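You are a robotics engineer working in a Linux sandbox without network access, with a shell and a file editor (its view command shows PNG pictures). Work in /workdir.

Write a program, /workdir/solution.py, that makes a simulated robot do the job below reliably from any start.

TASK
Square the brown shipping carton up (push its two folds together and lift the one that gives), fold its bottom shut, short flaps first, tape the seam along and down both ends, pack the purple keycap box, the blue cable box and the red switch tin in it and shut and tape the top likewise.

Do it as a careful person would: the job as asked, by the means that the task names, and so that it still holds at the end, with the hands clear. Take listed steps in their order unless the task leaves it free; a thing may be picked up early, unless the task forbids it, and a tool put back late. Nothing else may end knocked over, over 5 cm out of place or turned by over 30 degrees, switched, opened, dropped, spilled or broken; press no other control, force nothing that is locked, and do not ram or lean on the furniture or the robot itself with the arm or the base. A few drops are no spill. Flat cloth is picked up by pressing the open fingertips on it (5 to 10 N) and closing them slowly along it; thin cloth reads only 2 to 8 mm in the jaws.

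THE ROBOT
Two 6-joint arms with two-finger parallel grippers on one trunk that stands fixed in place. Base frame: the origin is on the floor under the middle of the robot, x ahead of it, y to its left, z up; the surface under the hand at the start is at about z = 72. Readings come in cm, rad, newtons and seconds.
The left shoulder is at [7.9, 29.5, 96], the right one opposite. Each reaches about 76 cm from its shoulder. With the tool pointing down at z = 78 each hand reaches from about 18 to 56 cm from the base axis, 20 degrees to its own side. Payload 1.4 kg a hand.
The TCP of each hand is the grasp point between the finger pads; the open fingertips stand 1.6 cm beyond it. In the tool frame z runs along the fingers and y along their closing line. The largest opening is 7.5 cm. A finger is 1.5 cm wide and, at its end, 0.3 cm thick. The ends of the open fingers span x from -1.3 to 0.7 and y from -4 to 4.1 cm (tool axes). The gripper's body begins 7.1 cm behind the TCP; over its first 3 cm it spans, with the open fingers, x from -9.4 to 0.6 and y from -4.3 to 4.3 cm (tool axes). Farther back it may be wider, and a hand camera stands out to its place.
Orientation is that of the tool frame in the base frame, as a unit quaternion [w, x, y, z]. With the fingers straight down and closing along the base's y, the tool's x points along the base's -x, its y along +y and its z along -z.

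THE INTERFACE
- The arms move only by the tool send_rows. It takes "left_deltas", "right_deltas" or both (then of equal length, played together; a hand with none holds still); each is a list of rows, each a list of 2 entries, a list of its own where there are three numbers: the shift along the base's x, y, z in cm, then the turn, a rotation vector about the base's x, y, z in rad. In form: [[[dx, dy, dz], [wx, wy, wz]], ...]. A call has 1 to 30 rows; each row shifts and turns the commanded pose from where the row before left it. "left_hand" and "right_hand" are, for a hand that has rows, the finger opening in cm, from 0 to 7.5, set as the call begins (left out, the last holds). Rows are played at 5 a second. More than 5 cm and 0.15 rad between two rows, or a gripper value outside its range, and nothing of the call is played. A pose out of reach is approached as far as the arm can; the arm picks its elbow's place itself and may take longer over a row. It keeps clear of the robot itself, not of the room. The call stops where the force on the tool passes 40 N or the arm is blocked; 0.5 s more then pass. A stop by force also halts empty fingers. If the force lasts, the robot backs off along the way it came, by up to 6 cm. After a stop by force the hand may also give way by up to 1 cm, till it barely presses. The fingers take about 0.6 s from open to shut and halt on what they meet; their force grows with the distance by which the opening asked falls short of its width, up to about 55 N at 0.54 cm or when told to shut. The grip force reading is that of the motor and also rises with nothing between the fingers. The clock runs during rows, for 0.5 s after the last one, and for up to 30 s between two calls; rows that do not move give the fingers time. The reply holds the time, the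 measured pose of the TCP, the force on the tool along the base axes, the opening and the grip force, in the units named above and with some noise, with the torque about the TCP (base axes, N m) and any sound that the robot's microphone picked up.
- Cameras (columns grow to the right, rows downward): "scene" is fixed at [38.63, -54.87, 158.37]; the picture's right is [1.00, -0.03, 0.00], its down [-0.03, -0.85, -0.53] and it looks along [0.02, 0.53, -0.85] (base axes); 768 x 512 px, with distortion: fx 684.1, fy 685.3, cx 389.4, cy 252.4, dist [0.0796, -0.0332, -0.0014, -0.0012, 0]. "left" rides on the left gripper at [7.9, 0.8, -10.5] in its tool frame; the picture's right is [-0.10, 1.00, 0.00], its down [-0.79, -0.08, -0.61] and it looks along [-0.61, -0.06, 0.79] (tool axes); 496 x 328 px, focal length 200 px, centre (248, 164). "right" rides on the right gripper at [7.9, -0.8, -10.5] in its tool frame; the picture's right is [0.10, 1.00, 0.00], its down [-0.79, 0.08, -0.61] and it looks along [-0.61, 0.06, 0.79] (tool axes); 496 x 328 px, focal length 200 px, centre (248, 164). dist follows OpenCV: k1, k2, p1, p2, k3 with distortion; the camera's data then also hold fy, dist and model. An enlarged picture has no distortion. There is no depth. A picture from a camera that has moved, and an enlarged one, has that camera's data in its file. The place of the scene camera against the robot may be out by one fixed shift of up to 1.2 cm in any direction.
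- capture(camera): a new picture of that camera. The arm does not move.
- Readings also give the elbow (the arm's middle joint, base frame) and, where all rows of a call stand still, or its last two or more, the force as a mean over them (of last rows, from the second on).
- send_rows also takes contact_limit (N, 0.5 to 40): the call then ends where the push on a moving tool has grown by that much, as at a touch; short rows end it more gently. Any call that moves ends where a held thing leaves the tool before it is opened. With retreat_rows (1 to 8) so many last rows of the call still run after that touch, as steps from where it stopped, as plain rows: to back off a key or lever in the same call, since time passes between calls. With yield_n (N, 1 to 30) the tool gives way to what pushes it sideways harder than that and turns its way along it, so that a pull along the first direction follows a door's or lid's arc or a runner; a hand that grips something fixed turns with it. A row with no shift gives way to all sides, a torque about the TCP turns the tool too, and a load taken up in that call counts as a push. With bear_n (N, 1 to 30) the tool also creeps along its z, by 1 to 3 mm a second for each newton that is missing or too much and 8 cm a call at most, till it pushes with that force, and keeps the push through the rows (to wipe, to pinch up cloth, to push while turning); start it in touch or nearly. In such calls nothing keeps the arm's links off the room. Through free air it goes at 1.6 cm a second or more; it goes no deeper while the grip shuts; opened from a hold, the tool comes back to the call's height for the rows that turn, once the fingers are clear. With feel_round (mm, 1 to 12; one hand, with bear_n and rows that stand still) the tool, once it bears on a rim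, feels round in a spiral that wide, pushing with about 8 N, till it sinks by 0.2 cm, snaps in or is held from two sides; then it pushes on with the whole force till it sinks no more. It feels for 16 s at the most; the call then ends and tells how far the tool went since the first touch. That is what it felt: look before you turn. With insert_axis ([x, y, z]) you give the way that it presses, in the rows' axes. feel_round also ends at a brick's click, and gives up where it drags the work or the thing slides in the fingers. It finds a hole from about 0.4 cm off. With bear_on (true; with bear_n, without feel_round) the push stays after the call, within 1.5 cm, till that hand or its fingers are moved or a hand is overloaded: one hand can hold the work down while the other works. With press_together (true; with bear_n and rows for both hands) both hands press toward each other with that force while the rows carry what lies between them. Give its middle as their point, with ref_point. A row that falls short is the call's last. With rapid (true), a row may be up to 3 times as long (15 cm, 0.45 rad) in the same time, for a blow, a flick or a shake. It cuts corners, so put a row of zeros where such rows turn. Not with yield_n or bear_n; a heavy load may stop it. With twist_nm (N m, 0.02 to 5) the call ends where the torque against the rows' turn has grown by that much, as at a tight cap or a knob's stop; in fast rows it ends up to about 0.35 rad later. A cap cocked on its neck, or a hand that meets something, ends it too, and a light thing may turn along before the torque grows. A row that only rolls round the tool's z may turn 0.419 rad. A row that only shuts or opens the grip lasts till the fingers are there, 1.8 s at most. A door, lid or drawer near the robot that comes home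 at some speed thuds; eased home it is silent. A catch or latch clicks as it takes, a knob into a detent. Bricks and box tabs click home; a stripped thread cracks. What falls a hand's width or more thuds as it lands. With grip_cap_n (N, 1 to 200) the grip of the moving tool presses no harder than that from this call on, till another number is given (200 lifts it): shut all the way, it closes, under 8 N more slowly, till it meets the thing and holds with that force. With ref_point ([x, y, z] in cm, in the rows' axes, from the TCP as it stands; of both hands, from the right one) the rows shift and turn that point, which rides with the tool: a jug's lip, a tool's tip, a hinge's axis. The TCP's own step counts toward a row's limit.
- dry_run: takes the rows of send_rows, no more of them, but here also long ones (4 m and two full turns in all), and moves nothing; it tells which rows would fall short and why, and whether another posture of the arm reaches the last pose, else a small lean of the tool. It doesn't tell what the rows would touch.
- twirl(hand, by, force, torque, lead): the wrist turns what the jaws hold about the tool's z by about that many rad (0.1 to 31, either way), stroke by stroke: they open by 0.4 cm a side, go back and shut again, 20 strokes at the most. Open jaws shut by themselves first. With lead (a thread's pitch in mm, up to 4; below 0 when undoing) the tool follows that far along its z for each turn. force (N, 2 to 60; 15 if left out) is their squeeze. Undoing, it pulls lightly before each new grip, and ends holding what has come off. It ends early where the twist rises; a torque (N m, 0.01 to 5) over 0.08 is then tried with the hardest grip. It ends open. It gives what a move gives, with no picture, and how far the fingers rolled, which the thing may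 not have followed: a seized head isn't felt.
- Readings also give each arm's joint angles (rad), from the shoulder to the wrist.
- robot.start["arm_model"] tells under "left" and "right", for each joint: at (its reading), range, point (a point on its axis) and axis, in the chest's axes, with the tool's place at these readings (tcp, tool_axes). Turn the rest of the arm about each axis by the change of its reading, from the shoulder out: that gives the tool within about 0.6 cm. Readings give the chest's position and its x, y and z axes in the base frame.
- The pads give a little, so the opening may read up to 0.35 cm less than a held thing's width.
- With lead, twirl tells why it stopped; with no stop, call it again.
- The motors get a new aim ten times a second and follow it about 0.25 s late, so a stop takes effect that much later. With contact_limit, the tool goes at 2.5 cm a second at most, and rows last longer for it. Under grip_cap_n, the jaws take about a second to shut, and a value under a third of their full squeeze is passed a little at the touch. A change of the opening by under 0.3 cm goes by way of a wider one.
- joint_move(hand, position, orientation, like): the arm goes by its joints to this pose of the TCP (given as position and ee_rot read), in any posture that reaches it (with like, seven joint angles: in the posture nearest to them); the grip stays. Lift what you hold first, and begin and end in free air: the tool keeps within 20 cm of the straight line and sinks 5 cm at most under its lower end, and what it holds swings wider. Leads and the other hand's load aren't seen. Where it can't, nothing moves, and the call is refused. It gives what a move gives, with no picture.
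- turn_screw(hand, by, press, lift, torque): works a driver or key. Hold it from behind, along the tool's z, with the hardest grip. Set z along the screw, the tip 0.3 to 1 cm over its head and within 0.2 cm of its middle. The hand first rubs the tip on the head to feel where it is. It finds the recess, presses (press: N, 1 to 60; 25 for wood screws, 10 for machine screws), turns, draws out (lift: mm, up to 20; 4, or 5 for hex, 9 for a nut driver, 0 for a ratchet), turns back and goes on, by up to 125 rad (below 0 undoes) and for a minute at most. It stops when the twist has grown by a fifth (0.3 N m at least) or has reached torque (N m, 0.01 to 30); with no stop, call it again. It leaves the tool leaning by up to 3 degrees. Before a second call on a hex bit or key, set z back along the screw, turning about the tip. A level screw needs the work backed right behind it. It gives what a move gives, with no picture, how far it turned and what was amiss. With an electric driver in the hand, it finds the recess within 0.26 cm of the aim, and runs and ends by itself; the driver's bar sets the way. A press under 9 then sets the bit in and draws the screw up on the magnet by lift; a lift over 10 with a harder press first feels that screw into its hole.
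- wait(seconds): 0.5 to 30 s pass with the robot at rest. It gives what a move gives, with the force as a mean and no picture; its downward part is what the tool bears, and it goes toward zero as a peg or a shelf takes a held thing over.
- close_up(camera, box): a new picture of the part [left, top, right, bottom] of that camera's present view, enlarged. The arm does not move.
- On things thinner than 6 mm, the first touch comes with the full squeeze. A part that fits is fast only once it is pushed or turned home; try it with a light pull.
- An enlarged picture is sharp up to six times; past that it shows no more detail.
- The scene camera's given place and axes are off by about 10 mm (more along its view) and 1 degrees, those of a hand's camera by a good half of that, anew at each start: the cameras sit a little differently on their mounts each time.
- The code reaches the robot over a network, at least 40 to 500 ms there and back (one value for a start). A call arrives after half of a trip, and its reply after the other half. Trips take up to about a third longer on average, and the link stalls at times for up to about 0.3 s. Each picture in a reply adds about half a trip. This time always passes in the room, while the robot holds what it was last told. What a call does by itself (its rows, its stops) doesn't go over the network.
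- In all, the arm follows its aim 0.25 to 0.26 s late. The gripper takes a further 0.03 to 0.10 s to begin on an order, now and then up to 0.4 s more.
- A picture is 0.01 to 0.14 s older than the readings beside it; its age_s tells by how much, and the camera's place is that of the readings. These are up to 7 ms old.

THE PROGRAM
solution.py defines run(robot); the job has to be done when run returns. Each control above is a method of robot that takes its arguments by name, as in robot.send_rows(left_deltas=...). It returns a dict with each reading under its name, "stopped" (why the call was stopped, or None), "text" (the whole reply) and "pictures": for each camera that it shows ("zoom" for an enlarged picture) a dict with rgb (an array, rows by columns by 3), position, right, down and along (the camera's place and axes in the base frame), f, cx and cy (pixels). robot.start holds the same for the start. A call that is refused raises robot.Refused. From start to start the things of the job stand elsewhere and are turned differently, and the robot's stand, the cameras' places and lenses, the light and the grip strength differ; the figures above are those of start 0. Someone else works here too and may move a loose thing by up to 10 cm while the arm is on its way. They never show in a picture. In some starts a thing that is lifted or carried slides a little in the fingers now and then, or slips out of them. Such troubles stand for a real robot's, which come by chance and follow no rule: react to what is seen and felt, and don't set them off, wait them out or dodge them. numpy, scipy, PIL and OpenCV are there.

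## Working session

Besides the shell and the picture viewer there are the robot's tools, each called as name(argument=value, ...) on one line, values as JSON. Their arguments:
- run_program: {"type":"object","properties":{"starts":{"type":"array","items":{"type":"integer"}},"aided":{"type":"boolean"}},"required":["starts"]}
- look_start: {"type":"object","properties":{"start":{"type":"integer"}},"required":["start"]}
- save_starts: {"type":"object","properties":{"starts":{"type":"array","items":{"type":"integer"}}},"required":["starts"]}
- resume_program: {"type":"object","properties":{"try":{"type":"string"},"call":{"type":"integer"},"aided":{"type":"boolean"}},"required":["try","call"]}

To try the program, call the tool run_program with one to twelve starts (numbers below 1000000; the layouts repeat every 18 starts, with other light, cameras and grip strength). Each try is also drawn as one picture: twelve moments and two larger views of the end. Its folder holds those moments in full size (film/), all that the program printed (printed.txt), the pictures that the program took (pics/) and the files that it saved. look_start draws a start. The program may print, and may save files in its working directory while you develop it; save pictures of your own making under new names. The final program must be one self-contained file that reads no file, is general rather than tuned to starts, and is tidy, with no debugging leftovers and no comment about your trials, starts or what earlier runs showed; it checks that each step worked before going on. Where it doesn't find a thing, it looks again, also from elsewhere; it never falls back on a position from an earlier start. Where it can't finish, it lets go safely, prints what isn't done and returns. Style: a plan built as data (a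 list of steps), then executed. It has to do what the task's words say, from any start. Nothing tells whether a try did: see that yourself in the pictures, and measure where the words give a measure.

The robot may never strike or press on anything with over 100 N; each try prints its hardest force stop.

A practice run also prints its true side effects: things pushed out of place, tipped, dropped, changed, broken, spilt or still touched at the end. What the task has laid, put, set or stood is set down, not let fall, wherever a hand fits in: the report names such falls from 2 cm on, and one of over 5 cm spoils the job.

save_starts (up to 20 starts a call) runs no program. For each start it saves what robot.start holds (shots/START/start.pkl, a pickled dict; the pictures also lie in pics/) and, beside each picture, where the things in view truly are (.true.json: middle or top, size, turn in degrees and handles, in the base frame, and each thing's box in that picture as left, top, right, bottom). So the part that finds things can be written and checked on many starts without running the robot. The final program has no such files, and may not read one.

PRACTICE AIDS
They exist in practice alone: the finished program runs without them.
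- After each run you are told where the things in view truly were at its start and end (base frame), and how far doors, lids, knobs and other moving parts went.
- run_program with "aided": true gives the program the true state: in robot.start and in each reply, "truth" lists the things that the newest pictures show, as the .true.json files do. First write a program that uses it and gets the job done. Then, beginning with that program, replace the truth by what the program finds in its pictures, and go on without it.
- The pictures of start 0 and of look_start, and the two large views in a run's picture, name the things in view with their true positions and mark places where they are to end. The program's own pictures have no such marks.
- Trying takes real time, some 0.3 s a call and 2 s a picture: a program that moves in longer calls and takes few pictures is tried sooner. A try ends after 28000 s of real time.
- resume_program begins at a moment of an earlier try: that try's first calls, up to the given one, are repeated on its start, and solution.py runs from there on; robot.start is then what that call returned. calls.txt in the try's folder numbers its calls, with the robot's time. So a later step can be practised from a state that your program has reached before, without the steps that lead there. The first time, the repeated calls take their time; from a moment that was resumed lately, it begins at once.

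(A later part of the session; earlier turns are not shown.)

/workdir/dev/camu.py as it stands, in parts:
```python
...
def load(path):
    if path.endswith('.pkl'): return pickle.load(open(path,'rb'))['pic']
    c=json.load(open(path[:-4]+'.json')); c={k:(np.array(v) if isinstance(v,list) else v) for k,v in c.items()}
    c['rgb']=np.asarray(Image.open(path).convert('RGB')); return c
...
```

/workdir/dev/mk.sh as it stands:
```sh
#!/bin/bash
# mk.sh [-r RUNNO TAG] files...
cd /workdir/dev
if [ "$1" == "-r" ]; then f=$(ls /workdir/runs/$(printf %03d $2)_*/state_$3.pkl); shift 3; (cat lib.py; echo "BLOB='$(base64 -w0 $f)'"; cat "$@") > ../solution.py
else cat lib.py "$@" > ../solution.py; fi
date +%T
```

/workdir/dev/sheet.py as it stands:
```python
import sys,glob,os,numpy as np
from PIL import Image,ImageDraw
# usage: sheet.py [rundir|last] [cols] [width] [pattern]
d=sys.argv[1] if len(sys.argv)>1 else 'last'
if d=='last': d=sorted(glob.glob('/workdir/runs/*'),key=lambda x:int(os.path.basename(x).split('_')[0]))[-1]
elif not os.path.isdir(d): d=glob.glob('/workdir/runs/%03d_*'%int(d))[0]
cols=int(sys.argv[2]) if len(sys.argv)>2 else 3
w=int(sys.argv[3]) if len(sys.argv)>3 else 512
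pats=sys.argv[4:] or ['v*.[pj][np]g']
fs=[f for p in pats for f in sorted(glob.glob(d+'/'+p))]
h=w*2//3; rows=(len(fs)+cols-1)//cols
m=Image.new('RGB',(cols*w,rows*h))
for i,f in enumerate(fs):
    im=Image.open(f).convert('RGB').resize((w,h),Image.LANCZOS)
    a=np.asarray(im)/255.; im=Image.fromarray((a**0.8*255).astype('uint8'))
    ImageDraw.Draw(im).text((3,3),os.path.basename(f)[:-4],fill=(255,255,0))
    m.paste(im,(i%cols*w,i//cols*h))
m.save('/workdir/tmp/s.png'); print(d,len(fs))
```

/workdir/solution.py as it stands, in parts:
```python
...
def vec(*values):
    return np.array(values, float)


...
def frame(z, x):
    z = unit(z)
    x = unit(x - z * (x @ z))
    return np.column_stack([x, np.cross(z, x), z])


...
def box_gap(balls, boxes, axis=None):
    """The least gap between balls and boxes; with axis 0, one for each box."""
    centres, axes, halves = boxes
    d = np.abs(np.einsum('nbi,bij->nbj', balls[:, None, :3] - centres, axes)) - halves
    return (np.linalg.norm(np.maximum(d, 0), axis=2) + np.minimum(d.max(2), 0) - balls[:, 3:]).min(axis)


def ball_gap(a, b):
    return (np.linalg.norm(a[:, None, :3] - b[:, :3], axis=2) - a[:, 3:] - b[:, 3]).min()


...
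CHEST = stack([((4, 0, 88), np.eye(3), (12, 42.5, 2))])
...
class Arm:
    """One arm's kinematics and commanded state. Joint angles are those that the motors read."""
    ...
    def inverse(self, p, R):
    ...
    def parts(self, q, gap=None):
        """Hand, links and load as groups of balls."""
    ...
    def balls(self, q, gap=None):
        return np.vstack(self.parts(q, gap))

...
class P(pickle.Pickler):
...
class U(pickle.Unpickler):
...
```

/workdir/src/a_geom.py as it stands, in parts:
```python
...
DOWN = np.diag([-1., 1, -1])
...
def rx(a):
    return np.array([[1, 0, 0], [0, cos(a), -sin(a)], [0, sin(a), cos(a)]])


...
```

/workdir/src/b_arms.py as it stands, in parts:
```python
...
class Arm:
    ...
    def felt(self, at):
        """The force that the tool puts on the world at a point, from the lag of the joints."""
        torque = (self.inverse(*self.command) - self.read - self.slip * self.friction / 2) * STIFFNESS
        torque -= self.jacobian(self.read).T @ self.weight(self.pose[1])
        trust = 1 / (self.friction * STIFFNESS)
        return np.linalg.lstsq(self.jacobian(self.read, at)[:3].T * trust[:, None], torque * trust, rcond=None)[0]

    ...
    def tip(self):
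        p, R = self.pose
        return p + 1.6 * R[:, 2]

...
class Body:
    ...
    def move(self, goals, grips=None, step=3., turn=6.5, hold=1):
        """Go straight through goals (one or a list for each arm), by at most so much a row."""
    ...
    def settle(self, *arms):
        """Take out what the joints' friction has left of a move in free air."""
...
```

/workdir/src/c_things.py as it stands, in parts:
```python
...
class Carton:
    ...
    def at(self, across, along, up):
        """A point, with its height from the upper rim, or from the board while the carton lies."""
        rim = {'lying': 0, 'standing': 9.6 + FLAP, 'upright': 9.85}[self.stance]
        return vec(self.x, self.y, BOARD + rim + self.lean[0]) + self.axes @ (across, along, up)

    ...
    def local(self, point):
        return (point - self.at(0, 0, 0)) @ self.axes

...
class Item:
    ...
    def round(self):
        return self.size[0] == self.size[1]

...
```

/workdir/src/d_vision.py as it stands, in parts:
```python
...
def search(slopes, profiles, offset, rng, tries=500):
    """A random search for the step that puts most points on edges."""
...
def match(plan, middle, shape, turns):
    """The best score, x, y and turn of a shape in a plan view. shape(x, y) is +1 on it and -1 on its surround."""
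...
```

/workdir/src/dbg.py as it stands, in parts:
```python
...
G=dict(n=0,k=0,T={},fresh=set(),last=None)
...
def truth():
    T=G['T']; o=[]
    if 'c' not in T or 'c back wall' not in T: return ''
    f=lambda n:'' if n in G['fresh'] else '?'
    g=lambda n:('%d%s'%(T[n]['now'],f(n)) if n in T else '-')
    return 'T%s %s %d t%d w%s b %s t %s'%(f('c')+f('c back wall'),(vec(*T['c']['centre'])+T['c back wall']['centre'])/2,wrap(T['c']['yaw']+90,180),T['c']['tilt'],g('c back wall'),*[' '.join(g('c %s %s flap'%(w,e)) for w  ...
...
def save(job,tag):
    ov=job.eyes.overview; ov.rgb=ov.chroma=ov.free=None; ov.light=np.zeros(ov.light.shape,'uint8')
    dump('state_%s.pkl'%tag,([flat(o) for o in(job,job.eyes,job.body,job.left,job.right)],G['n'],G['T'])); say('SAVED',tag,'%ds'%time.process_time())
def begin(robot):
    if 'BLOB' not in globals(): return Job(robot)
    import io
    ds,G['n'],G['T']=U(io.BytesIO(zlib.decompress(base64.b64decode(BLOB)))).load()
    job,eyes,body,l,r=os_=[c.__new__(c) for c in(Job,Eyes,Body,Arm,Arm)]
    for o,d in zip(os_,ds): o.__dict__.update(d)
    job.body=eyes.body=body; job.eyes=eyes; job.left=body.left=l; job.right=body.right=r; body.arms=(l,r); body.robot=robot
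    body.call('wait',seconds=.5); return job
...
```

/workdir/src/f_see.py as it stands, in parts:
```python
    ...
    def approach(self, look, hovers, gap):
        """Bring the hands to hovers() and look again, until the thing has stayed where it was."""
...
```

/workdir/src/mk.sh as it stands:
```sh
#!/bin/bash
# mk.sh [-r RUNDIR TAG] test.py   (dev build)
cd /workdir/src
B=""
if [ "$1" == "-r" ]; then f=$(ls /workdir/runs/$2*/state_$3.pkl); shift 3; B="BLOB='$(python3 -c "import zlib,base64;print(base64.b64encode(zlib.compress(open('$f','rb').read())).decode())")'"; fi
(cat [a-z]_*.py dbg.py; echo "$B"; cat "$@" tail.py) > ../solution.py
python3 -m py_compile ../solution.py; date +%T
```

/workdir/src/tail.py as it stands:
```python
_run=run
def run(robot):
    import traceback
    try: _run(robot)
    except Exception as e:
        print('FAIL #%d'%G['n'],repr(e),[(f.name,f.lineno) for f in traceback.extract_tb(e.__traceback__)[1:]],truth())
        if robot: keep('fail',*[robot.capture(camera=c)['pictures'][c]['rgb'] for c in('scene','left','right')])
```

```bash
cd /workdir; python3 - <<'EOF'
import re,glob
for s in 1,2,3,5,7,11:
    out=[]
    for l in open('runs/056_start%d/log.txt'%s):
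        m=re.match(r'#\d+ (\d+) \[(.*?)\] \[(.*?)\] \[(.*?)\] .* (t\d+ w\d+)',l)
        if 'touch' in l: out.append('\n  %d %.2f %.2f:'%(s,*map(float,l.split()[2:4])))
        if m: out.append('%s/%s'%(m[4].split()[1],m[5].replace(' ','')))
        if '(45, 7)' in l: out.append('45:'+l.split()[3][:4]+re.search(r't\d+ w\d+',l)[0])
        if 'TROUBLE' in l: out.append(l.split('TROUBLE')[1][5:62])
    print(*out)
EOF
grep -n "^ *9[89]\b\|^9[89]" runs/056_start1/calls.txt | cut -c1-400; grep -h -B1 "Could not find" runs/056_start4/log.txt runs/056_start8/log.txt | cut -c1-330 | head -8; grep -B1 "Could not stand" runs/056_start7/log.txt | cut -c1-330; grep -A14 "STEP 3" runs/056_start5/log.txt | cut -c1-200
```

```text
  1 -0.46 -0.33: 11.6/t0w178 19./t2w178 23.6/t0w173 stopped in row 5 (right hand): the arm was blocked; the c 
  1 -0.50 -0.30: 10.1/t0w178 17.3/t2w178 21.6/t0w173 26.4/t0w173  stopped in row 4 (right hand): the arm was blocked; the  
  1 -0.48 -0.32: 10.2/t0w178 17./t1w178 21.4/t0w173 26.1/t0w173  stopped in row 4 (right hand): the arm was blocked; the 

  2 -0.38 -0.02: 11./t0w178 17.6/t1w178 22.1/t0w175 26.6/t0w174  stopped in row 4 (right hand): the arm was blocked; the  
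  2 -0.40 -0.05: 9.5/t0w178 16.6/t1w178 20.4/t1w178 24.9/t0w175  stopped in row 4 (right hand): the arm was blocked; the  
  2 -0.45 -0.03: 9.1/t0w178 15.8/t1w178 20.4/t1w178 24.9/t0w175  stopped in row 4 (right hand): the arm was blocked; the 

  3 -0.36 0.01: 9.4/t0w178 16.7/t1w178 21.2/t1w178 25.6/t0w173 28.3/t0w172 45:35.3t10 w169  the folds did not give [('square', 1350)] T [ 48.2 -24.9 
  3 -0.38 -0.09: 10.4/t0w178 17.4/t1w178 21.7/t1w178 25.8/t0w174 28.5/t0w172 45:35.2t10 w169  the folds did not give [('square', 1350)] T [ 48.8 -22.7  stopped in row 3 (right hand): the force on the tool pas
 the tape gun did not go where it should [('turn_gun', 12  stopped in row 25 (right hand): the arm was blocked; the 
  5 -0.85 -0.14: 9.4/t0w178 16.3/t3w178 20.9/t3w178 25.1/t0w167 27.8/t0w165 45:35.5t9 w166  the folds did not give [('square', 1350)] T [ 50.  -22.9
the blue cable box is not in the hand [('make_room', 1229  stopped in row 3 (right hand): the force on the tool pas 
  7 -0.37 -0.11: 10.5/t0w178 17.6/t1w178 21.9/t2w178 26.5/t0w173 29.3/t0w172 45:34.4t0 w144  a move fell short [('stand', 1386), ('grip', 351), ('mov
 stopped in row 3 (right hand): the force on the tool pas 
  11 -0.28 -0.14: 12./t0w178 18.4/t1w178 22.5/t0w173 26.8/t0w172  stopped in row 4 (right hand): the arm was blocked; the  
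  11 -0.30 -0.14: 9.9/t0w178 16.6/t1w178 20.3/t0w175 24.6/t0w174  stopped in row 4 (right hand): the arm was blocked; the 
98:98 179.2 s send_rows
99:99 181.2 s send_rows
  [30] right hand out of reach, approached as far as the arm can: row 12 (row 12: the arm would meet the robot's body; short by 0.2 cm and 0.105 rad)
Could not find the flat carton: a move fell short
--
  [67] right hand out of reach, approached as far as the arm can: row 12 (row 12: the arm would meet the robot's body; short by 0.2 cm and 0.087 rad)
Could not find the flat carton: a move fell short
--
  [104] right hand out of reach, approached as far as the arm can: row 12 (row 12: the arm would meet the robot's body; short by 0.3 cm and 0.105 rad)
Could not find the flat carton: a move fell short
  [178] right hand out of reach, approached as far as the arm can: row 1 (row 1: the arm can't take that pose from this posture; short by 0.0 cm and 0.052 rad) | stops so far: 1, the hardest at 40 N
Could not stand the carton bottom up: a move fell short
#88 STEP 3 lay the tape gun ready
#100 spot tape [ 49.5 -60.2  41.   -0.    0.    0. ] 0.67 46 [46.8, -61.6, 75.8] 41.0
Could not lay the tape gun ready: the tape gun did not go where it should
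#100 TROUBLE #100 the tape gun did not go where it should [('turn_gun', 1276), ('slide_gun', 1270)] T? [ 49.  -24.6  73.5] 1 t0 w178 b 0 0 0? 0? t 0 0 0? 0?
  [107] stops so far: 1 | stopped in row 25 (right hand): the arm was blocked; the commanded pose is now the measured one
Could not lay the tape gun ready: stopped in row 25 (right hand): the arm was blocked; the commanded pose is now the measured one
#107 TROUBLE #107 stopped in row 25 (right hand): the arm was blocked; the commanded pose is now the measure [('turn_gun', 1276), ('slide_gun', 1263), ('grasp_gun', 1247)] T? [ 49.  -24.6  73.5] 1 t0 
  [111] stops so far: 1
  [112] stops so far: 1
  [113] stops so far: 1
  [114] stops so far: 1
  [115] stops so far: 1
  [116] stops so far: 1
#118 spot tape [ 45.7 -58.9  43.9  -0.    0.    0. ] 0.61 38 [46.8, -61.6, 75.8] 41.0
  [119] stops so far: 1
```

```bash
cd /workdir/src; cat > t2.py <<'EOF'
def run(robot):
    job=self=begin(robot); body,left,right=job.body,job.left,job.right
    real=print; globals()['say']=lambda *a:0
    def trial(rl,h,ll,lift=1.2):
        def stop(up, push=(0, 0, 0)):
            axes = self.carton.axes
            return tip(self.carton.at(0, 11.3, up), axes @ rx(-ll) @ DOWN, axes @ push)
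        def pusher(out, up, push=(0, 0, 0)):
            axes = self.carton.axes
            return tip(self.carton.at(0, -26 - out, up), axes @ rx(rl)@DOWN, axes @ push)
        self.approach(self.see_carton, lambda: {left: stop(6), right: pusher(1.5, 6)}, 0)
        carton = self.carton
        body.move({left: stop(1.5), right: pusher(1.5, 1.5)}, step=2)
        body.settle(left, right)
        body.move({left: stop(0, push=-Z * 3), right: pusher(1.5, 0, -Z * 3)}, step=.4)
        low, floor = carton.local(left.tip)[2], carton.local(right.tip)[2]
        body.move({left: stop(low, push=-Z * 3), right: pusher(1.5, floor + h)}, step=.5); body.settle(right)
        body.move({right:pusher(0, floor + h, Y * 4)},step=.5)
        z0=carton.local(right.tip)[2]-floor
        for force in range(10,27,2):
            body.move({left: stop(low, push=(0, -.8 * force, -4)), right: pusher(-1.6, floor + h+(0 if force == 10 else lift), Y * force)}, step=.5)
            if force==10: z1=carton.local(right.tip)[2]-floor
            if G['T']['c back wall']['now']<176.5 or carton.local(right.tip)[1]>-22: break
        real(rl,h,ll,'z %.2f %.2f'%(z0,z1),force,right.felt(right.tip),carton.local(right.tip),truth()[20:34])
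        body.move({left:stop(low),right:pusher(0,floor+h)},step=.5); body.move({left:stop(4),right:pusher(1.5,4)})
    for a in (0,.25,35),(30,.3,35),(30,.6,35),(18,.5,35),(0,.25,47),(0,.25,25),(7,.25,35),(0,.25,35,3.5): trial(*a)
EOF
./mk.sh -r 056_start3 3 t2.py
```

```text
05:10:19
```

resume_program(try="runs/056_start3", call=99, aided=true)

```text
start 3: the program ran to its end; ended at 343 s after 131 calls; force stops 1, the hardest at 40 N; side effects: none; picture: runs/057_start3/film.png
truly, at the start (base frame, cm): purple keycap box middle [36.8, 5.3, 74.4], turned 102.0 degrees; brown shipping carton inside top [42.8, -19.1, 80.7], turned -87.0 degrees; blue cable box middle [47.7, -1.8, 74.7], turned -39.0 degrees; red switch tin middle [61.6, 2.9, 75.0], turned 13.0 degrees; brown shipping carton front bottom flap middle [38.4, -19.4, 73.1], turned to 0.0 degrees (shut 90.0, open 0.0); brown shipping carton left bottom flap middle [38.6, -16.3, 73.7], turned to 0.0 degrees (shut 90.0, open 0.0); brown shipping carton back bottom flap middle [39.2, -34.3, 74.0], turned to 0.0 degrees (shut 90.0, open 0.0); brown shipping carton right bottom flap middle [39.8, -37.3, 73.3], turned to -0.0 degrees (shut 90.0, open 0.0); brown shipping carton left wall middle [46.9, -15.9, 73.7], turned to 2.0 degrees (shut 90.0, open 0.0); packing board middle [48.0, -25.4, 72.4], turned -91.0 degrees; brown shipping carton back wall middle [47.8, -33.9, 74.0], turned to 178.0 degrees (shut 90.0, open 0.0); brown shipping carton right wall middle [48.0, -36.9, 73.3], turned to 2.0 degrees (shut 90.0, open 0.0); brown shipping carton left top flap middle [55.1, -15.5, 73.7], turned to 0.0 degrees (shut 90.0, open 0.0); brown shipping carton front top flap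 middle [55.7, -18.4, 73.1], turned to 0.0 degrees (shut 90.0, open 0.0); brown shipping carton back top flap middle [56.4, -33.4, 74.0], turned to 0.0 degrees (shut 90.0, open 0.0); brown shipping carton right top flap middle [56.2, -36.4, 73.3], turned to -0.0 degrees (shut 90.0, open 0.0)
truly, at the end (base frame, cm): brown shipping carton middle [50.2, -13.6, 73.1], turned -94.0 degrees; purple keycap box middle [52.0, 24.9, 73.5], turned -180.0 degrees; brown shipping carton inside top [46.0, -13.3, 80.7], turned -94.0 degrees; blue cable box middle [25.8, 24.9, 73.8], turned -91.0 degrees; red switch tin middle [52.2, 33.1, 74.1], turned 12.0 degrees; brown shipping carton left wall middle [50.5, -10.6, 73.7], turned to 2.0 degrees (shut 90.0, open 0.0); brown shipping carton left bottom flap middle [42.2, -10.0, 73.7], turned to 0.0 degrees (shut 90.0, open 0.0); brown shipping carton right wall middle [48.9, -31.6, 73.3], turned to 2.0 degrees (shut 90.0, open 0.0); brown shipping carton right bottom flap middle [40.6, -31.0, 73.3], turned to -0.0 degrees (shut 90.0, open 0.0); brown shipping carton front bottom flap middle [41.6, -13.0, 73.1], turned to 0.1 degrees (shut 90.0, open 0.0); brown shipping carton back wall middle [49.1, -28.6, 74.0], turned to 178.0 degrees (shut 90.0, open 0.0); brown shipping carton left top flap middle [58.7, -11.3, 73.7], turned to 0.0 degrees (shut 90.0, open 0.0); red tape gun middle [45.0, -59.0, 75.8], turned 45.0 degrees; brown shipping carton right top flap middle [57.1, -32.2, 73.3], turned to 0.1 degrees (shut 90.0, open 0.0); brown shipping carton back bottom flap middle [40.5, -27.9, 74.0], turned to 0.0 degrees (shut 90.0, open 0.0); brown shipping carton front top flap middle [58.8, -14.3, 73.1], turned to 0.4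 degrees (shut 90.0, open 0.0)
truly, parts that move: brown shipping carton front bottom flap turns from 90 (shut) to 0 (open) degrees: 0 at the start, 0 to 0.1 on the way, 0.1 at the end; brown shipping carton left bottom flap turns from 90 (shut) to 0 (open) degrees: 0 at the start, 0 to 0 on the way, 0 at the end; brown shipping carton back bottom flap turns from 90 (shut) to 0 (open) degrees: 0 at the start, 0 to 0 on the way, 0 at the end; brown shipping carton right bottom flap turns from 90 (shut) to 0 (open) degrees: -0 at the start, -0 to -0 on the way, -0 at the end; brown shipping carton left wall turns from 90 (shut) to 0 (open) degrees: 2 at the start, 2 to 8.6 on the way, 2 at the end; brown shipping carton back wall turns from 90 (shut) to 0 (open) degrees: 178 at the start, 171.4 to 178 on the way, 178 at the end; brown shipping carton right wall turns from 90 (shut) to 0 (open) degrees: 2 at the start, 2 to 8.6 on the way, 2 at the end; brown shipping carton left top flap turns from 90 (shut) to 0 (open) degrees: 0 at the start, 0 to 0 on the way, 0 at the end
0 0.25 35 z 0.22 0.17 24 [-0.6 21.8  0. ] [  0.1 -22.8   1.8] ] 2 t0 w171 b 
30 0.3 35 z -0.17 0.46 26 [-0.4 24.4 -0.8] [ -1.3 -22.8   1.6] ] -1 t2 w178 b
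30 0.6 35 z 0.47 0.44 26 [ 2.  25.2 -0.6] [ -1.1 -23.    2.5] ] -3 t3 w178 b
18 0.5 35 z 0.32 0.31 26 [ 2.2 24.1  0.2] [ -0.6 -22.9   2.2] ] -4 t3 w178 b
0 0.25 47 z 0.34 0.32 26 [ 2.1 23.1  0.8] [ -0.  -23.1   1.7] ] -6 t1 w178 b
  [227] stops so far: 1, the hardest at 40 N | stopped in row 2 (left hand): the force on the tool passed its limit at 40 N (the readings are from after the stop); the commanded pose is now the measured one
FAIL #227 Trouble('stopped in row 2 (left hand): the force on the tool passed its limit at 40 N (the readings are from after the stop); the commanded pose is now the measured one') [('run', 1955), ('trial', 1940), ('approach', 1111), ('go', 916), ('travel', 403), ('play', 314)] T [ 49.7 -21.1  73.5] -4 t0 w178 b 0 0 0 0 t 0 0 0 0?
```

```bash
cd /workdir; python3 - <<'EOF'
from PIL import Image
ims=[Image.open('runs/056_start%d/pics/004_zoom.png'%s).convert('RGB').resize((640,427)) for s in (6,9,10,12)]
o=Image.new('RGB',(1280,854))
for i,m in enumerate(ims): o.paste(m,(i%2*640,i//2*427))
o.save('tmp/s.png')
EOF
cat runs/056_start6/pics/004_zoom.json | tr -d ' \n' | cut -c1-600; ls shots | tr '\n' ' '
```

```text
{"position":[19.15,58.71,129.76],"right":[-0.9242,-0.3818,0.0],"down":[-0.2174,0.5263,-0.822],"along":[0.3139,-0.7598,-0.5694],"f":631.1,"cx":388.3,"cy":252.0,"age_s":0.026}
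0 1 10 11 12 13 14 15 16 17 2 3 4 5 6 7 8 9 
```

View /workdir/tmp/s.png

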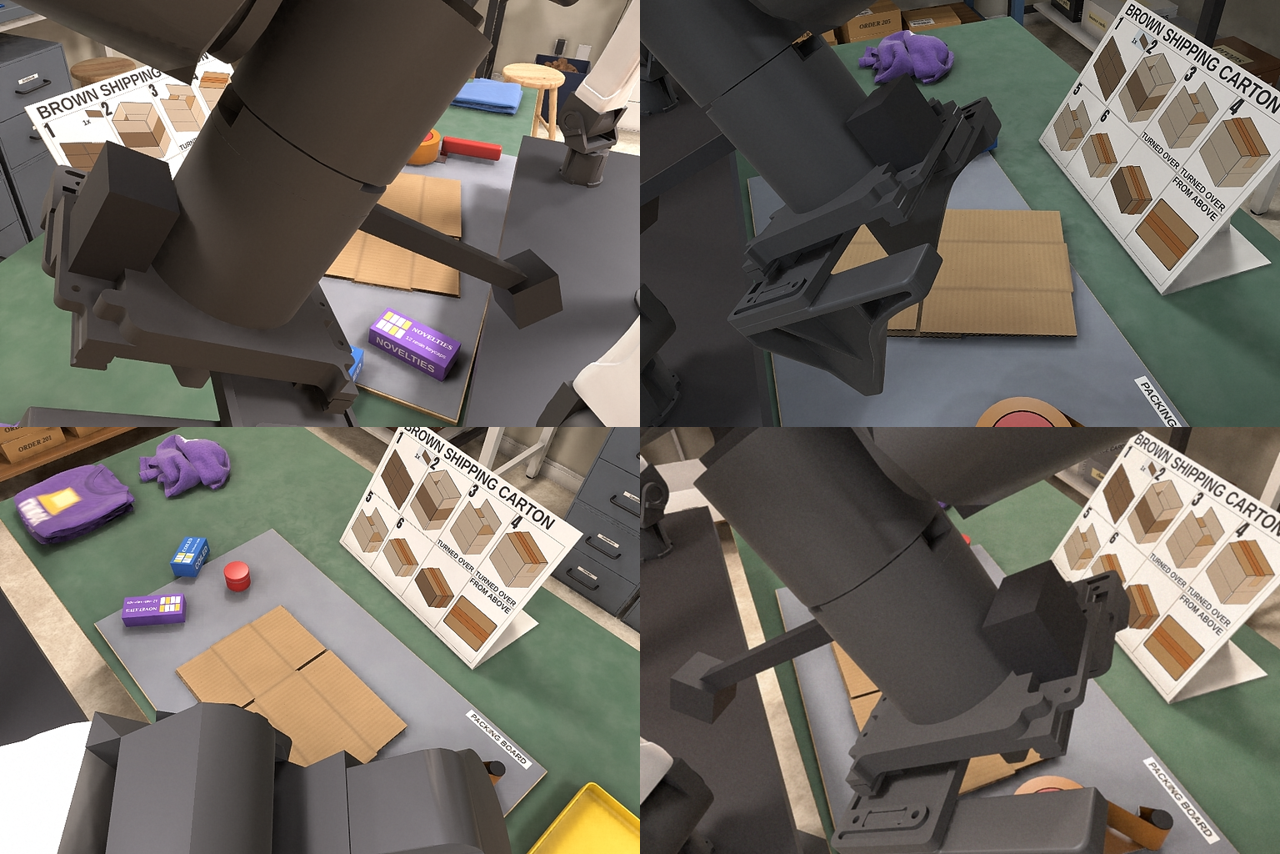

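```bash
cd /workdir; python3 - <<'EOF'
import json
for s in range(18):
    j=json.load(open('shots/%d/pics/000_scene.json'%s)); print(s,[round(v) for v in j['position']],round(j['f']),end=' | ')
EOF
ls runs/057_start3 | tail -8; tail -6 runs/057_start3/calls.txt; python3 dev/sheet.py 57 3 500 '*fail*'; cat $(ls runs/057_start3/pics/*left.json | tail -2) | tr -d ' \n' | cut -c1-700
```

```text
0 [39, -55, 158] 684 | 1 [19, -103, 157] 684 | 2 [25, 61, 161] 482 | 3 [15, -95, 171] 684 | 4 [-12, -71, 174] 684 | 5 [37, -75, 144] 635 | 6 [19, 59, 130] 622 | 7 [36, -83, 149] 669 | 8 [15, -89, 177] 684 | 9 [25, -67, 132] 663 | 10 [19, -49, 151] 582 | 11 [42, -56, 153] 599 | 12 [18, -61, 135] 610 | 13 [20, -83, 179] 663 | 14 [25, -76, 144] 684 | 15 [18, -48, 150] 666 | 16 [35, 58, 161] 684 | 17 [13, -60, 145] 618 | v023_c223.jpg
v024_c223.jpg
v025_c226.jpg
v026_c226.jpg
v027_c226.jpg
v028_fail.jpg
v029_fail.jpg
v030_fail.jpg
225 340.3 s capture
226 340.5 s capture
227 342.3 s send_rows
228 342.5 s capture
229 342.7 s capture
230 342.9 s capture
/workdir/runs/057_start3 3
{"position":[41.44,3.16,88.82],"right":[0.1911,0.8772,-0.4404],"down":[0.79,0.1288,0.5994],"along":[0.5825,-0.4624,-0.6684],"f":200.0,"cx":248.0,"cy":164.0,"age_s":0.03}{"position":[41.19,4.72,85.33],"right":[0.154,0.8957,-0.4172],"down":[0.8306,0.1113,0.5456],"along":[0.5351,-0.4305,-0.7269],"f":200.0,"cx":248.0,"cy":164.0,"age_s":0.033}
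```

View /workdir/tmp/s.png

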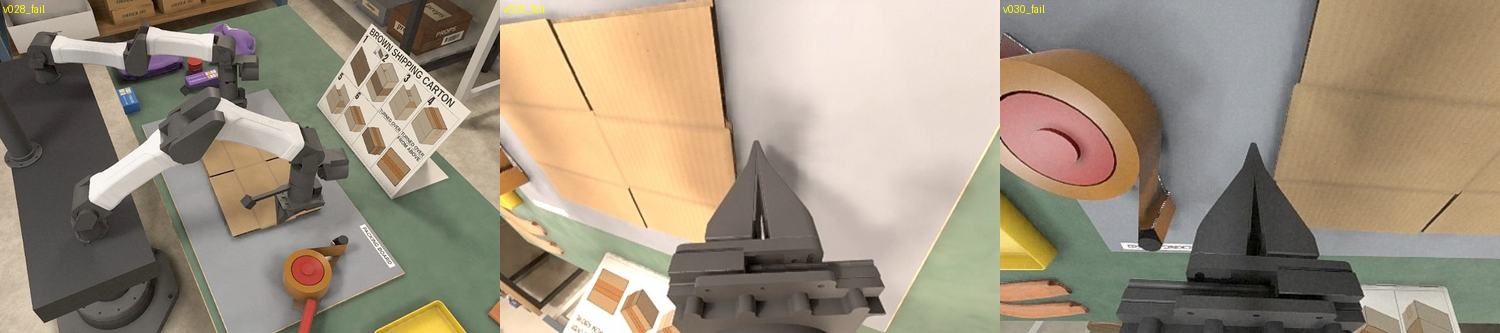

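```bash
cd /workdir; python3 dev/sheet.py 57 3 450 '*c223*' '*c226*'; tail -14 runs/057_start3/calls.txt | tr '\n' ';'; for f in $(ls runs/057_start3/pics/*left.json | tail -4); do cat $f | tr -d ' \n' | cut -c1-130; echo; done
```

```text
/workdir/runs/057_start3 6
217 333.7 s send_rows;218 334.9 s send_rows;219 336.0 s send_rows;220 339.2 s send_rows;221 339.3 s close_up;222 339.5 s capture;223 339.7 s capture;224 340.1 s close_up;225 340.3 s capture;226 340.5 s capture;227 342.3 s send_rows;228 342.5 s capture;229 342.7 s capture;230 342.9 s capture;{"position":[42.22,6.42,86.93],"right":[0.2196,0.6323,-0.7429],"down":[0.7831,0.34,0.5208],"along":[0.5818,-0.6961,-0.4205],"f":20

{"position":[42.01,2.85,89.6],"right":[0.21,0.867,-0.452],"down":[0.7641,0.1428,0.629],"along":[0.6099,-0.4775,-0.6325],"f":200.0,

{"position":[41.44,3.16,88.82],"right":[0.1911,0.8772,-0.4404],"down":[0.79,0.1288,0.5994],"along":[0.5825,-0.4624,-0.6684],"f":20

{"position":[41.19,4.72,85.33],"right":[0.154,0.8957,-0.4172],"down":[0.8306,0.1113,0.5456],"along":[0.5351,-0.4305,-0.7269],"f":2
```

View /workdir/tmp/s.png

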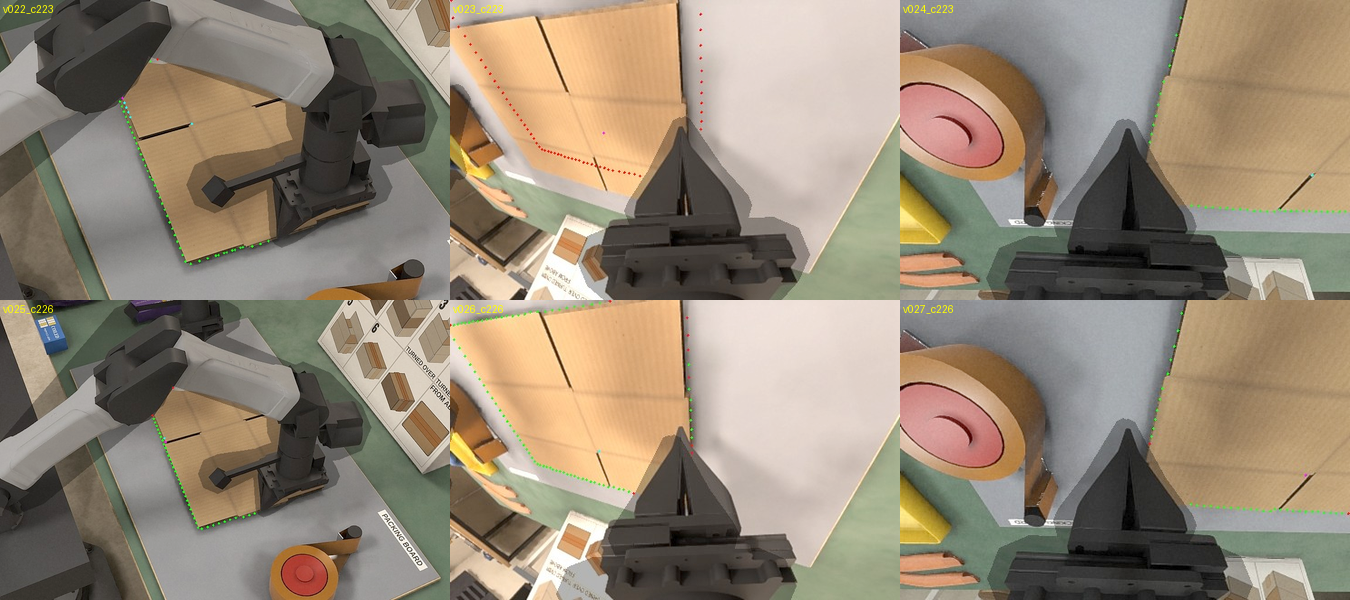

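```bash
cd /workdir; cat > dev/M.py <<'EOF'
import runpy,json,glob,numpy as np,io,pickle
_M=runpy.run_path('/workdir/solution.py'); g=_M['run'].__globals__; globals().update({k:v for k,v in g.items() if not k.startswith('__')})
def qof(f):
    j=json.load(open(f)); s=1 if 'left' in f else -1; a=Arm('a',s)
    C=frame(vec(*j['along']),vec(*j['right'])); T=frame(vec(-.61,-.06*s,.79),vec(-.1*s,1,0)); R=C@T.T
    a.gap=7.5; return a,a.inverse(vec(*j['position'])-R@(7.9,.8*s,-10.5),R)
def state(run,tag):
    ds,n,T=U(open(glob.glob('/workdir/runs/%s*/state_%s.pkl'%(run,tag))[0] if '_' not in run else '/workdir/runs/%s/state_%s.pkl'%(run,tag),'rb')).load()
    job,eyes,body,l,r=os_=[c.__new__(c) for c in(Job,Eyes,Body,Arm,Arm)]
    for o,d in zip(os_,ds): o.__dict__.update(d)
    job.body=eyes.body=body; job.eyes=eyes; job.left=body.left=l; job.right=body.right=r; body.arms=(l,r); job.T=T; return job
EOF
cd dev; python3 - <<'EOF'
from M import *
np.set_printoptions(precision=2)
for s,k in (4,5),(8,5),(7,-1):
    fs=sorted(glob.glob('/workdir/runs/056_start%d/pics/*right.json'%s))
    for f in (fs[1:9] if k>0 else fs[-1:]):
        a,q=qof(f); P=a.parts(q); hand=np.vstack(P[:7])
        print(s,f[-14:-11],q,'cam',P[6][-1][:3].round(),'fore %.1f up %.1f chest %.1f'%(ball_gap(P[6][1:],P[8]),ball_gap(hand,P[9]),box_gap(a.balls(q)[:-7],CHEST)))
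EOF
grep -h "would meet" ../runs/056_start8/log.txt | cut -c1-200; grep -n "capture\|close" ../runs/056_start4/calls.txt | head -18 | tr '\n' ';'; ls ../runs/056_start4/pics | grep png | head -22 | tr '\n' ' '
```

```text
4 031 [-0.33  0.41  1.76  1.25  0.54 -1.84] cam [ 36. -50.  94.] fore 10.4 up 16.9 chest 15.3
4 033 [-0.33  0.41  1.76  1.25  0.55 -1.85] cam [ 36. -49.  94.] fore 10.4 up 16.8 chest 15.3
4 036 [ 1.15  0.55  1.71  1.29 -0.67 -1.38] cam [ 32.  -3. 106.] fore 5.9 up 17.4 chest 2.6
4 039 [ 0.87 -0.71  2.68  0.72 -0.45 -1.02] cam [ 19. -33. 103.] fore 7.3 up 5.0 chest 2.3
4 044 [ 0.18 -0.51  2.61  0.66  0.12 -0.3 ] cam [ 13. -32.  96.] fore 9.1 up -1.2 chest 3.6
4 079 [-0.33  0.41  1.74  1.26  0.55 -1.84] cam [ 36. -50.  94.] fore 10.4 up 17.0 chest 15.5
4 081 [-0.33  0.41  1.74  1.27  0.55 -1.85] cam [ 36. -50.  94.] fore 10.4 up 16.9 chest 15.5
4 083 [ 1.14  0.55  1.7   1.29 -0.68 -1.39] cam [ 32.  -3. 106.] fore 5.9 up 17.5 chest 2.9
8 031 [ 0.82  0.28  2.02  1.19 -0.55 -1.91] cam [ 39. -14. 104.] fore 6.7 up 11.5 chest 6.7
8 034 [-0.12 -0.75  2.51  0.98  0.07 -1.85] cam [ 22. -44. 106.] fore 9.2 up 3.6 chest 5.6
8 036 [-0.84  0.03  2.21  1.12  0.54 -1.7 ] cam [ 15. -54.  94.] fore 10.4 up 9.6 chest 3.2
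8 039 [ 0.24 -0.94  2.62  1.   -0.17 -1.3 ] cam [ 16. -41. 105.] fore 8.4 up 1.4 chest 2.8
8 045 [-0.38 -0.46  2.41  0.96  0.27 -0.22] cam [ 10. -33. 101.] fore 9.1 up -0.5 chest 5.6
8 079 [ 0.83  0.3   1.97  1.23 -0.55 -1.88] cam [ 39. -13. 104.] fore 6.7 up 11.9 chest 7.4
8 082 [-0.08 -0.71  2.48  0.99  0.06 -1.8 ] cam [ 22. -44. 107.] fore 9.2 up 4.2 chest 6.2
8 084 [-0.82  0.01  2.2   1.14  0.55 -1.66] cam [ 15. -53.  95.] fore 10.4 up 9.2 chest 3.6
7 218 [ 0.52  0.2   1.63  0.89 -0.18 -1.06] cam [ 39. -25. 110.] fore 8.4 up 21.5 chest 23.2
  [31] right hand out of reach, approached as far as the arm can: row 21 (row 21: the arm would meet the robot's body; short by 0.2 cm and 0.105 rad)
  [69] right hand out of reach, approached as far as the arm can: row 21 (row 21: the arm would meet the robot's body; short by 0.1 cm and 0.052 rad)
3:3 7.2 s close_up;5:5 15.4 s capture;7:7 22.1 s capture;9:9 27.7 s capture;11:11 28.9 s capture;13:13 33.3 s capture;15:15 37.5 s capture;17:17 41.7 s capture;19:19 42.9 s capture;23:23 57.5 s capture;25:25 58.7 s capture;27:27 64.3 s capture;29:29 69.4 s capture;32:32 73.4 s close_up;33:33 73.6 s capture;34:34 73.8 s capture;40:40 81.9 s close_up;42:42 90.0 s capture;000_left.png 000_right.png 000_scene.png 004_zoom.png 007_left.png 010_left.png 013_left.png 015_left.png 018_left.png 020_left.png 023_left.png 025_left.png 031_right.png 033_right.png 036_right.png 039_right.png 042_zoom.png 043_left.png 044_right.png 052_zoom.png 055_left.png 058_left.png 
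```

```bash
cd /workdir; grep -v "stops so far: [0-9]*\(, the hardest at 40 N\)\?$" runs/056_start7/log.txt | grep -A12 "STEP 5" | cut -c1-330; grep -B6 -A4 "blue cable box is not" runs/056_start7/log.txt | cut -c1-260 | head -12; grep -A8 "STEP 2" runs/056_start8/log.txt | cut -c1-200; grep -h " cal " runs/056*/log.txt | cut -c1-200; grep -h " spot " runs/056*/log.txt | cut -c1-120; python3 dev/sheet.py 056_start5 4 400 '*tape*' '*fail1*'; sed -n 1,20p dev/sheet.py
```

```text
#168 STEP 5 stand the carton bottom up
#172 see [ 37.8 -16.9  80.8] -1 w90 [-0. -1.  0.  0.] 0.86 266 T [ 38.2 -16.9  80.8] -2 t0 w90 b 0 0 0 0 t 0 0 0 0
#175 pinch 0.26 T [ 47.8 -18.   86.7] -5 t40 w93 b 0 0 0 0 t 0 0 0 3
#177 70 T [ 40.4 -17.   87. ] -3 t73 w88 b 0 5 0 0 t 0 0 0 5
Could not stand the carton bottom up: a move fell short
#179 TROUBLE #179 a move fell short [('stand', 1386), ('grip', 351), ('move', 344)] T [ 40.9 -17.4  86.9] -3 t73 w90 b 0 1 0 0 t 0 0 0 2
#38 SAVED 0 5s
#38 STEP 1 find the tape gun and the things to pack
#45 spot blue [58.4  3.7 81.6  0.   0.3 -0.2] 0.47 40 [58.0, 3.8, 74.7] 92.0
#48 SAVED 1 6s
#48 STEP 2 make room on the board
  [69] heard: crack
Could not make room on the board: the blue cable box is not in the hand
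#83 TROUBLE #83 the blue cable box is not in the hand [('make_room', 1229), ('set_aside', 1210), ('pick', 1165)] T? [ 37.8 -27.2  73.5] 0 t0 w178 b 0 0 0 0 t 0? 0? 0 0
#110 SAVED 2 8s
#110 STEP 3 lay the tape gun ready
#122 SAVED 3 8s
#122 STEP 4 square the carton up
#123 STEP 2 make room on the board
  [130] heard: crack
Could not make room on the board: the red switch tin could not be set aside
#165 TROUBLE #165 the red switch tin could not be set aside [('make_room', 1232)] T [ 34.  -28.1  73.5] -2 t0 w178 b 0 0? 0 0 t 0? 0 0 0
#38 cal 16 0.87 [ 31.8 -16.9  -2.4  36.9 -15.5  -2. ] [ 0.1  0.7 -0.  -0.1  1.1  1.3] [-0.2 -0.   0.5 -4.7 -0.8  0.9] T [ 32.  -16.6  73.5] -2 t0 
#37 cal 17 0.89 [ 51.8 -18.8  44.1  48.  -19.9  -1.4] [-0.4  0.7 -0.4  3.1  1.6 -2.4] [-0.3 -0.5  1.5  3.5  0.3 -2.1] T?? [ 51.9 -19.   73.5] 44 t
#37 cal 17 0.90 [ 44.4 -15.3  -2.9  47.4 -15.6  -2.9] [-0.4  0.6 -0.2  2.3  1.9  0.5] [-0.7 -0.6  3.  -0.8  0.3  0.4] T? [ 44.6 -15.8  73.5] -3 t0
#37 cal 17 0.90 [ 47.5 -26.8   3.1  48.1 -25.8  -0.9] [ 0.3 -1.   0.5  5.5  1.  -0.6] [ 0.  -1.1  1.4  4.8  1.2  0.2] T [ 47.4 -26.4  73.5] 3 t0 w
#37 cal 17 0.90 [ 49.  -25.2   1.2  52.1 -25.    1. ] [ 0.4  0.1  0.9  3.5 -1.5  0.5] [ 0.  -0.2  0.4 -6.3 -0.  -1. ] T? [ 49.  -24.6  73.5] 1 t0 
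#38 cal 17 0.89 [ 37.5 -27.4  -0.4  40.6 -27.6  -0.6] [ 0.1  0.4  0.6  0.5 -0.4  1.4] [ 0.4 -0.2  1.1  2.9 -0.4  1.1] T [ 37.8 -27.2  73.5] 0 t0 w
#116 cal 17 0.83 [ 34.1 -28.6  -2.   37.  -29.   -2. ] [-0.3  0.8 -0.5 -0.6  2.  -0.5] [-0.  -0.4 -0.7  2.3 -0.2 -0.8] T [ 34.  -28.1  73.5] -2 t0 
#90 spot tape [ 50.7 -53.3   4.7  -0.    0.    0. ] 0.86 109 [46.0, -54.2, 75.8] 4.0
#99 spot tape [ 48.4 -55.5  46.   -0.    0.    0. ] 0.68 65 [45.2, -58.5, 75.8] 46.0
#100 spot tape [ 49.5 -60.2  41.   -0.    0.    0. ] 0.67 46 [46.8, -61.6, 75.8] 41.0
#118 spot tape [ 45.7 -58.9  43.9  -0.    0.    0. ] 0.61 38 [46.8, -61.6, 75.8] 41.0
#121 spot tape [ 49.9 -59.9  41.9  -0.    0.    0. ] 0.72 68 [46.8, -61.6, 75.8] 41.0
#124 spot tape [ 49.8 -60.4  42.1   0.    0.    0. ] 0.86 54 [46.8, -61.6, 75.8] 41.0
#45 spot blue [58.4  3.7 81.6  0.   0.3 -0.2] 0.47 40 [58.0, 3.8, 74.7] 92.0
import sys,glob,os,numpy as np
from PIL import Image,ImageDraw
# usage: sheet.py [rundir|last] [cols] [width] [pattern]
d=sys.argv[1] if len(sys.argv)>1 else 'last'
if d=='last': d=sorted(glob.glob('/workdir/runs/*'),key=lambda x:int(os.path.basename(x).split('_')[0]))[-1]
elif not os.path.isdir(d): d=glob.glob('/workdir/runs/%03d_*'%int(d))[0]
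cols=int(sys.argv[2]) if len(sys.argv)>2 else 3
w=int(sys.argv[3]) if len(sys.argv)>3 else 512
pats=sys.argv[4:] or ['v*.[pj][np]g']
fs=[f for p in pats for f in sorted(glob.glob(d+'/'+p))]
h=w*2//3; rows=(len(fs)+cols-1)//cols
m=Image.new('RGB',(cols*w,rows*h))
for i,f in enumerate(fs):
    im=Image.open(f).convert('RGB').resize((w,h),Image.LANCZOS)
    a=np.asarray(im)/255.; im=Image.fromarray((a**0.8*255).astype('uint8'))
    ImageDraw.Draw(im).text((3,3),os.path.basename(f)[:-4],fill=(255,255,0))
    m.paste(im,(i%cols*w,i//cols*h))
m.save('/workdir/tmp/s.png'); print(d,len(fs))Traceback (most recent call last):
  File "/workdir/dev/sheet.py", line 6, in <module>
    elif not os.path.isdir(d): d=glob.glob('/workdir/runs/%03d_*'%int(d))[0]
                                                                  ~~~^^^
ValueError: invalid literal for int() with base 10: '056_start5'
```

```bash
cd /workdir; sed -i "s|^elif not os.path.isdir(d)|elif '_' in d: d='/workdir/runs/'+d\nelif not os.path.isdir(d)|" dev/sheet.py; ls runs/056_start7/pics | grep png | tr '\n' ' ' | cut -c300-900; python3 dev/sheet.py 056_start5 4 380 '*tape.jpg' '*fail107*' '../056_start7/*fail83*' '../056_start7/*blue*'; grep -n -A1 "^7[3-9] \|^80 " runs/056_start7/calls.txt | tr '\n' ';'; grep -h -B1 "Could not stand" runs/056_start7/log.txt | cut -c1-400
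```

```text
6_zoom.png 059_left.png 061_left.png 062_zoom.png 064_zoom.png 065_left.png 078_zoom.png 079_left.png 081_zoom.png 082_left.png 094_zoom.png 095_left.png 098_zoom.png 099_left.png 104_zoom.png 105_left.png 106_right.png 115_zoom.png 116_left.png 119_zoom.png 120_left.png 131_zoom.png 132_left.png 137_zoom.png 138_right.png 147_zoom.png 148_right.png 152_zoom.png 153_left.png 154_right.png 158_zoom.png 159_left.png 160_right.png 172_zoom.png 173_left.png 174_right.png 177_zoom.png 178_left.png 179_right.png 199_zoom.png 200_left.png 202_zoom.png 203_left.png 204_right.png 213_zoom.png 214_left.p
/workdir/runs/056_start5 16
73:73 152.1 s send_rows;74:74 153.7 s send_rows;75:75 153.8 s close_up;76:76 154.0 s capture;77:77 158.2 s send_rows;78:78 158.4 s close_up;79:79 158.6 s capture;80:80 160.1 s send_rows;81-81 161.2 s send_rows;  [178] right hand out of reach, approached as far as the arm can: row 1 (row 1: the arm can't take that pose from this posture; short by 0.0 cm and 0.052 rad) | stops so far: 1, the hardest at 40 N
Could not stand the carton bottom up: a move fell short
```

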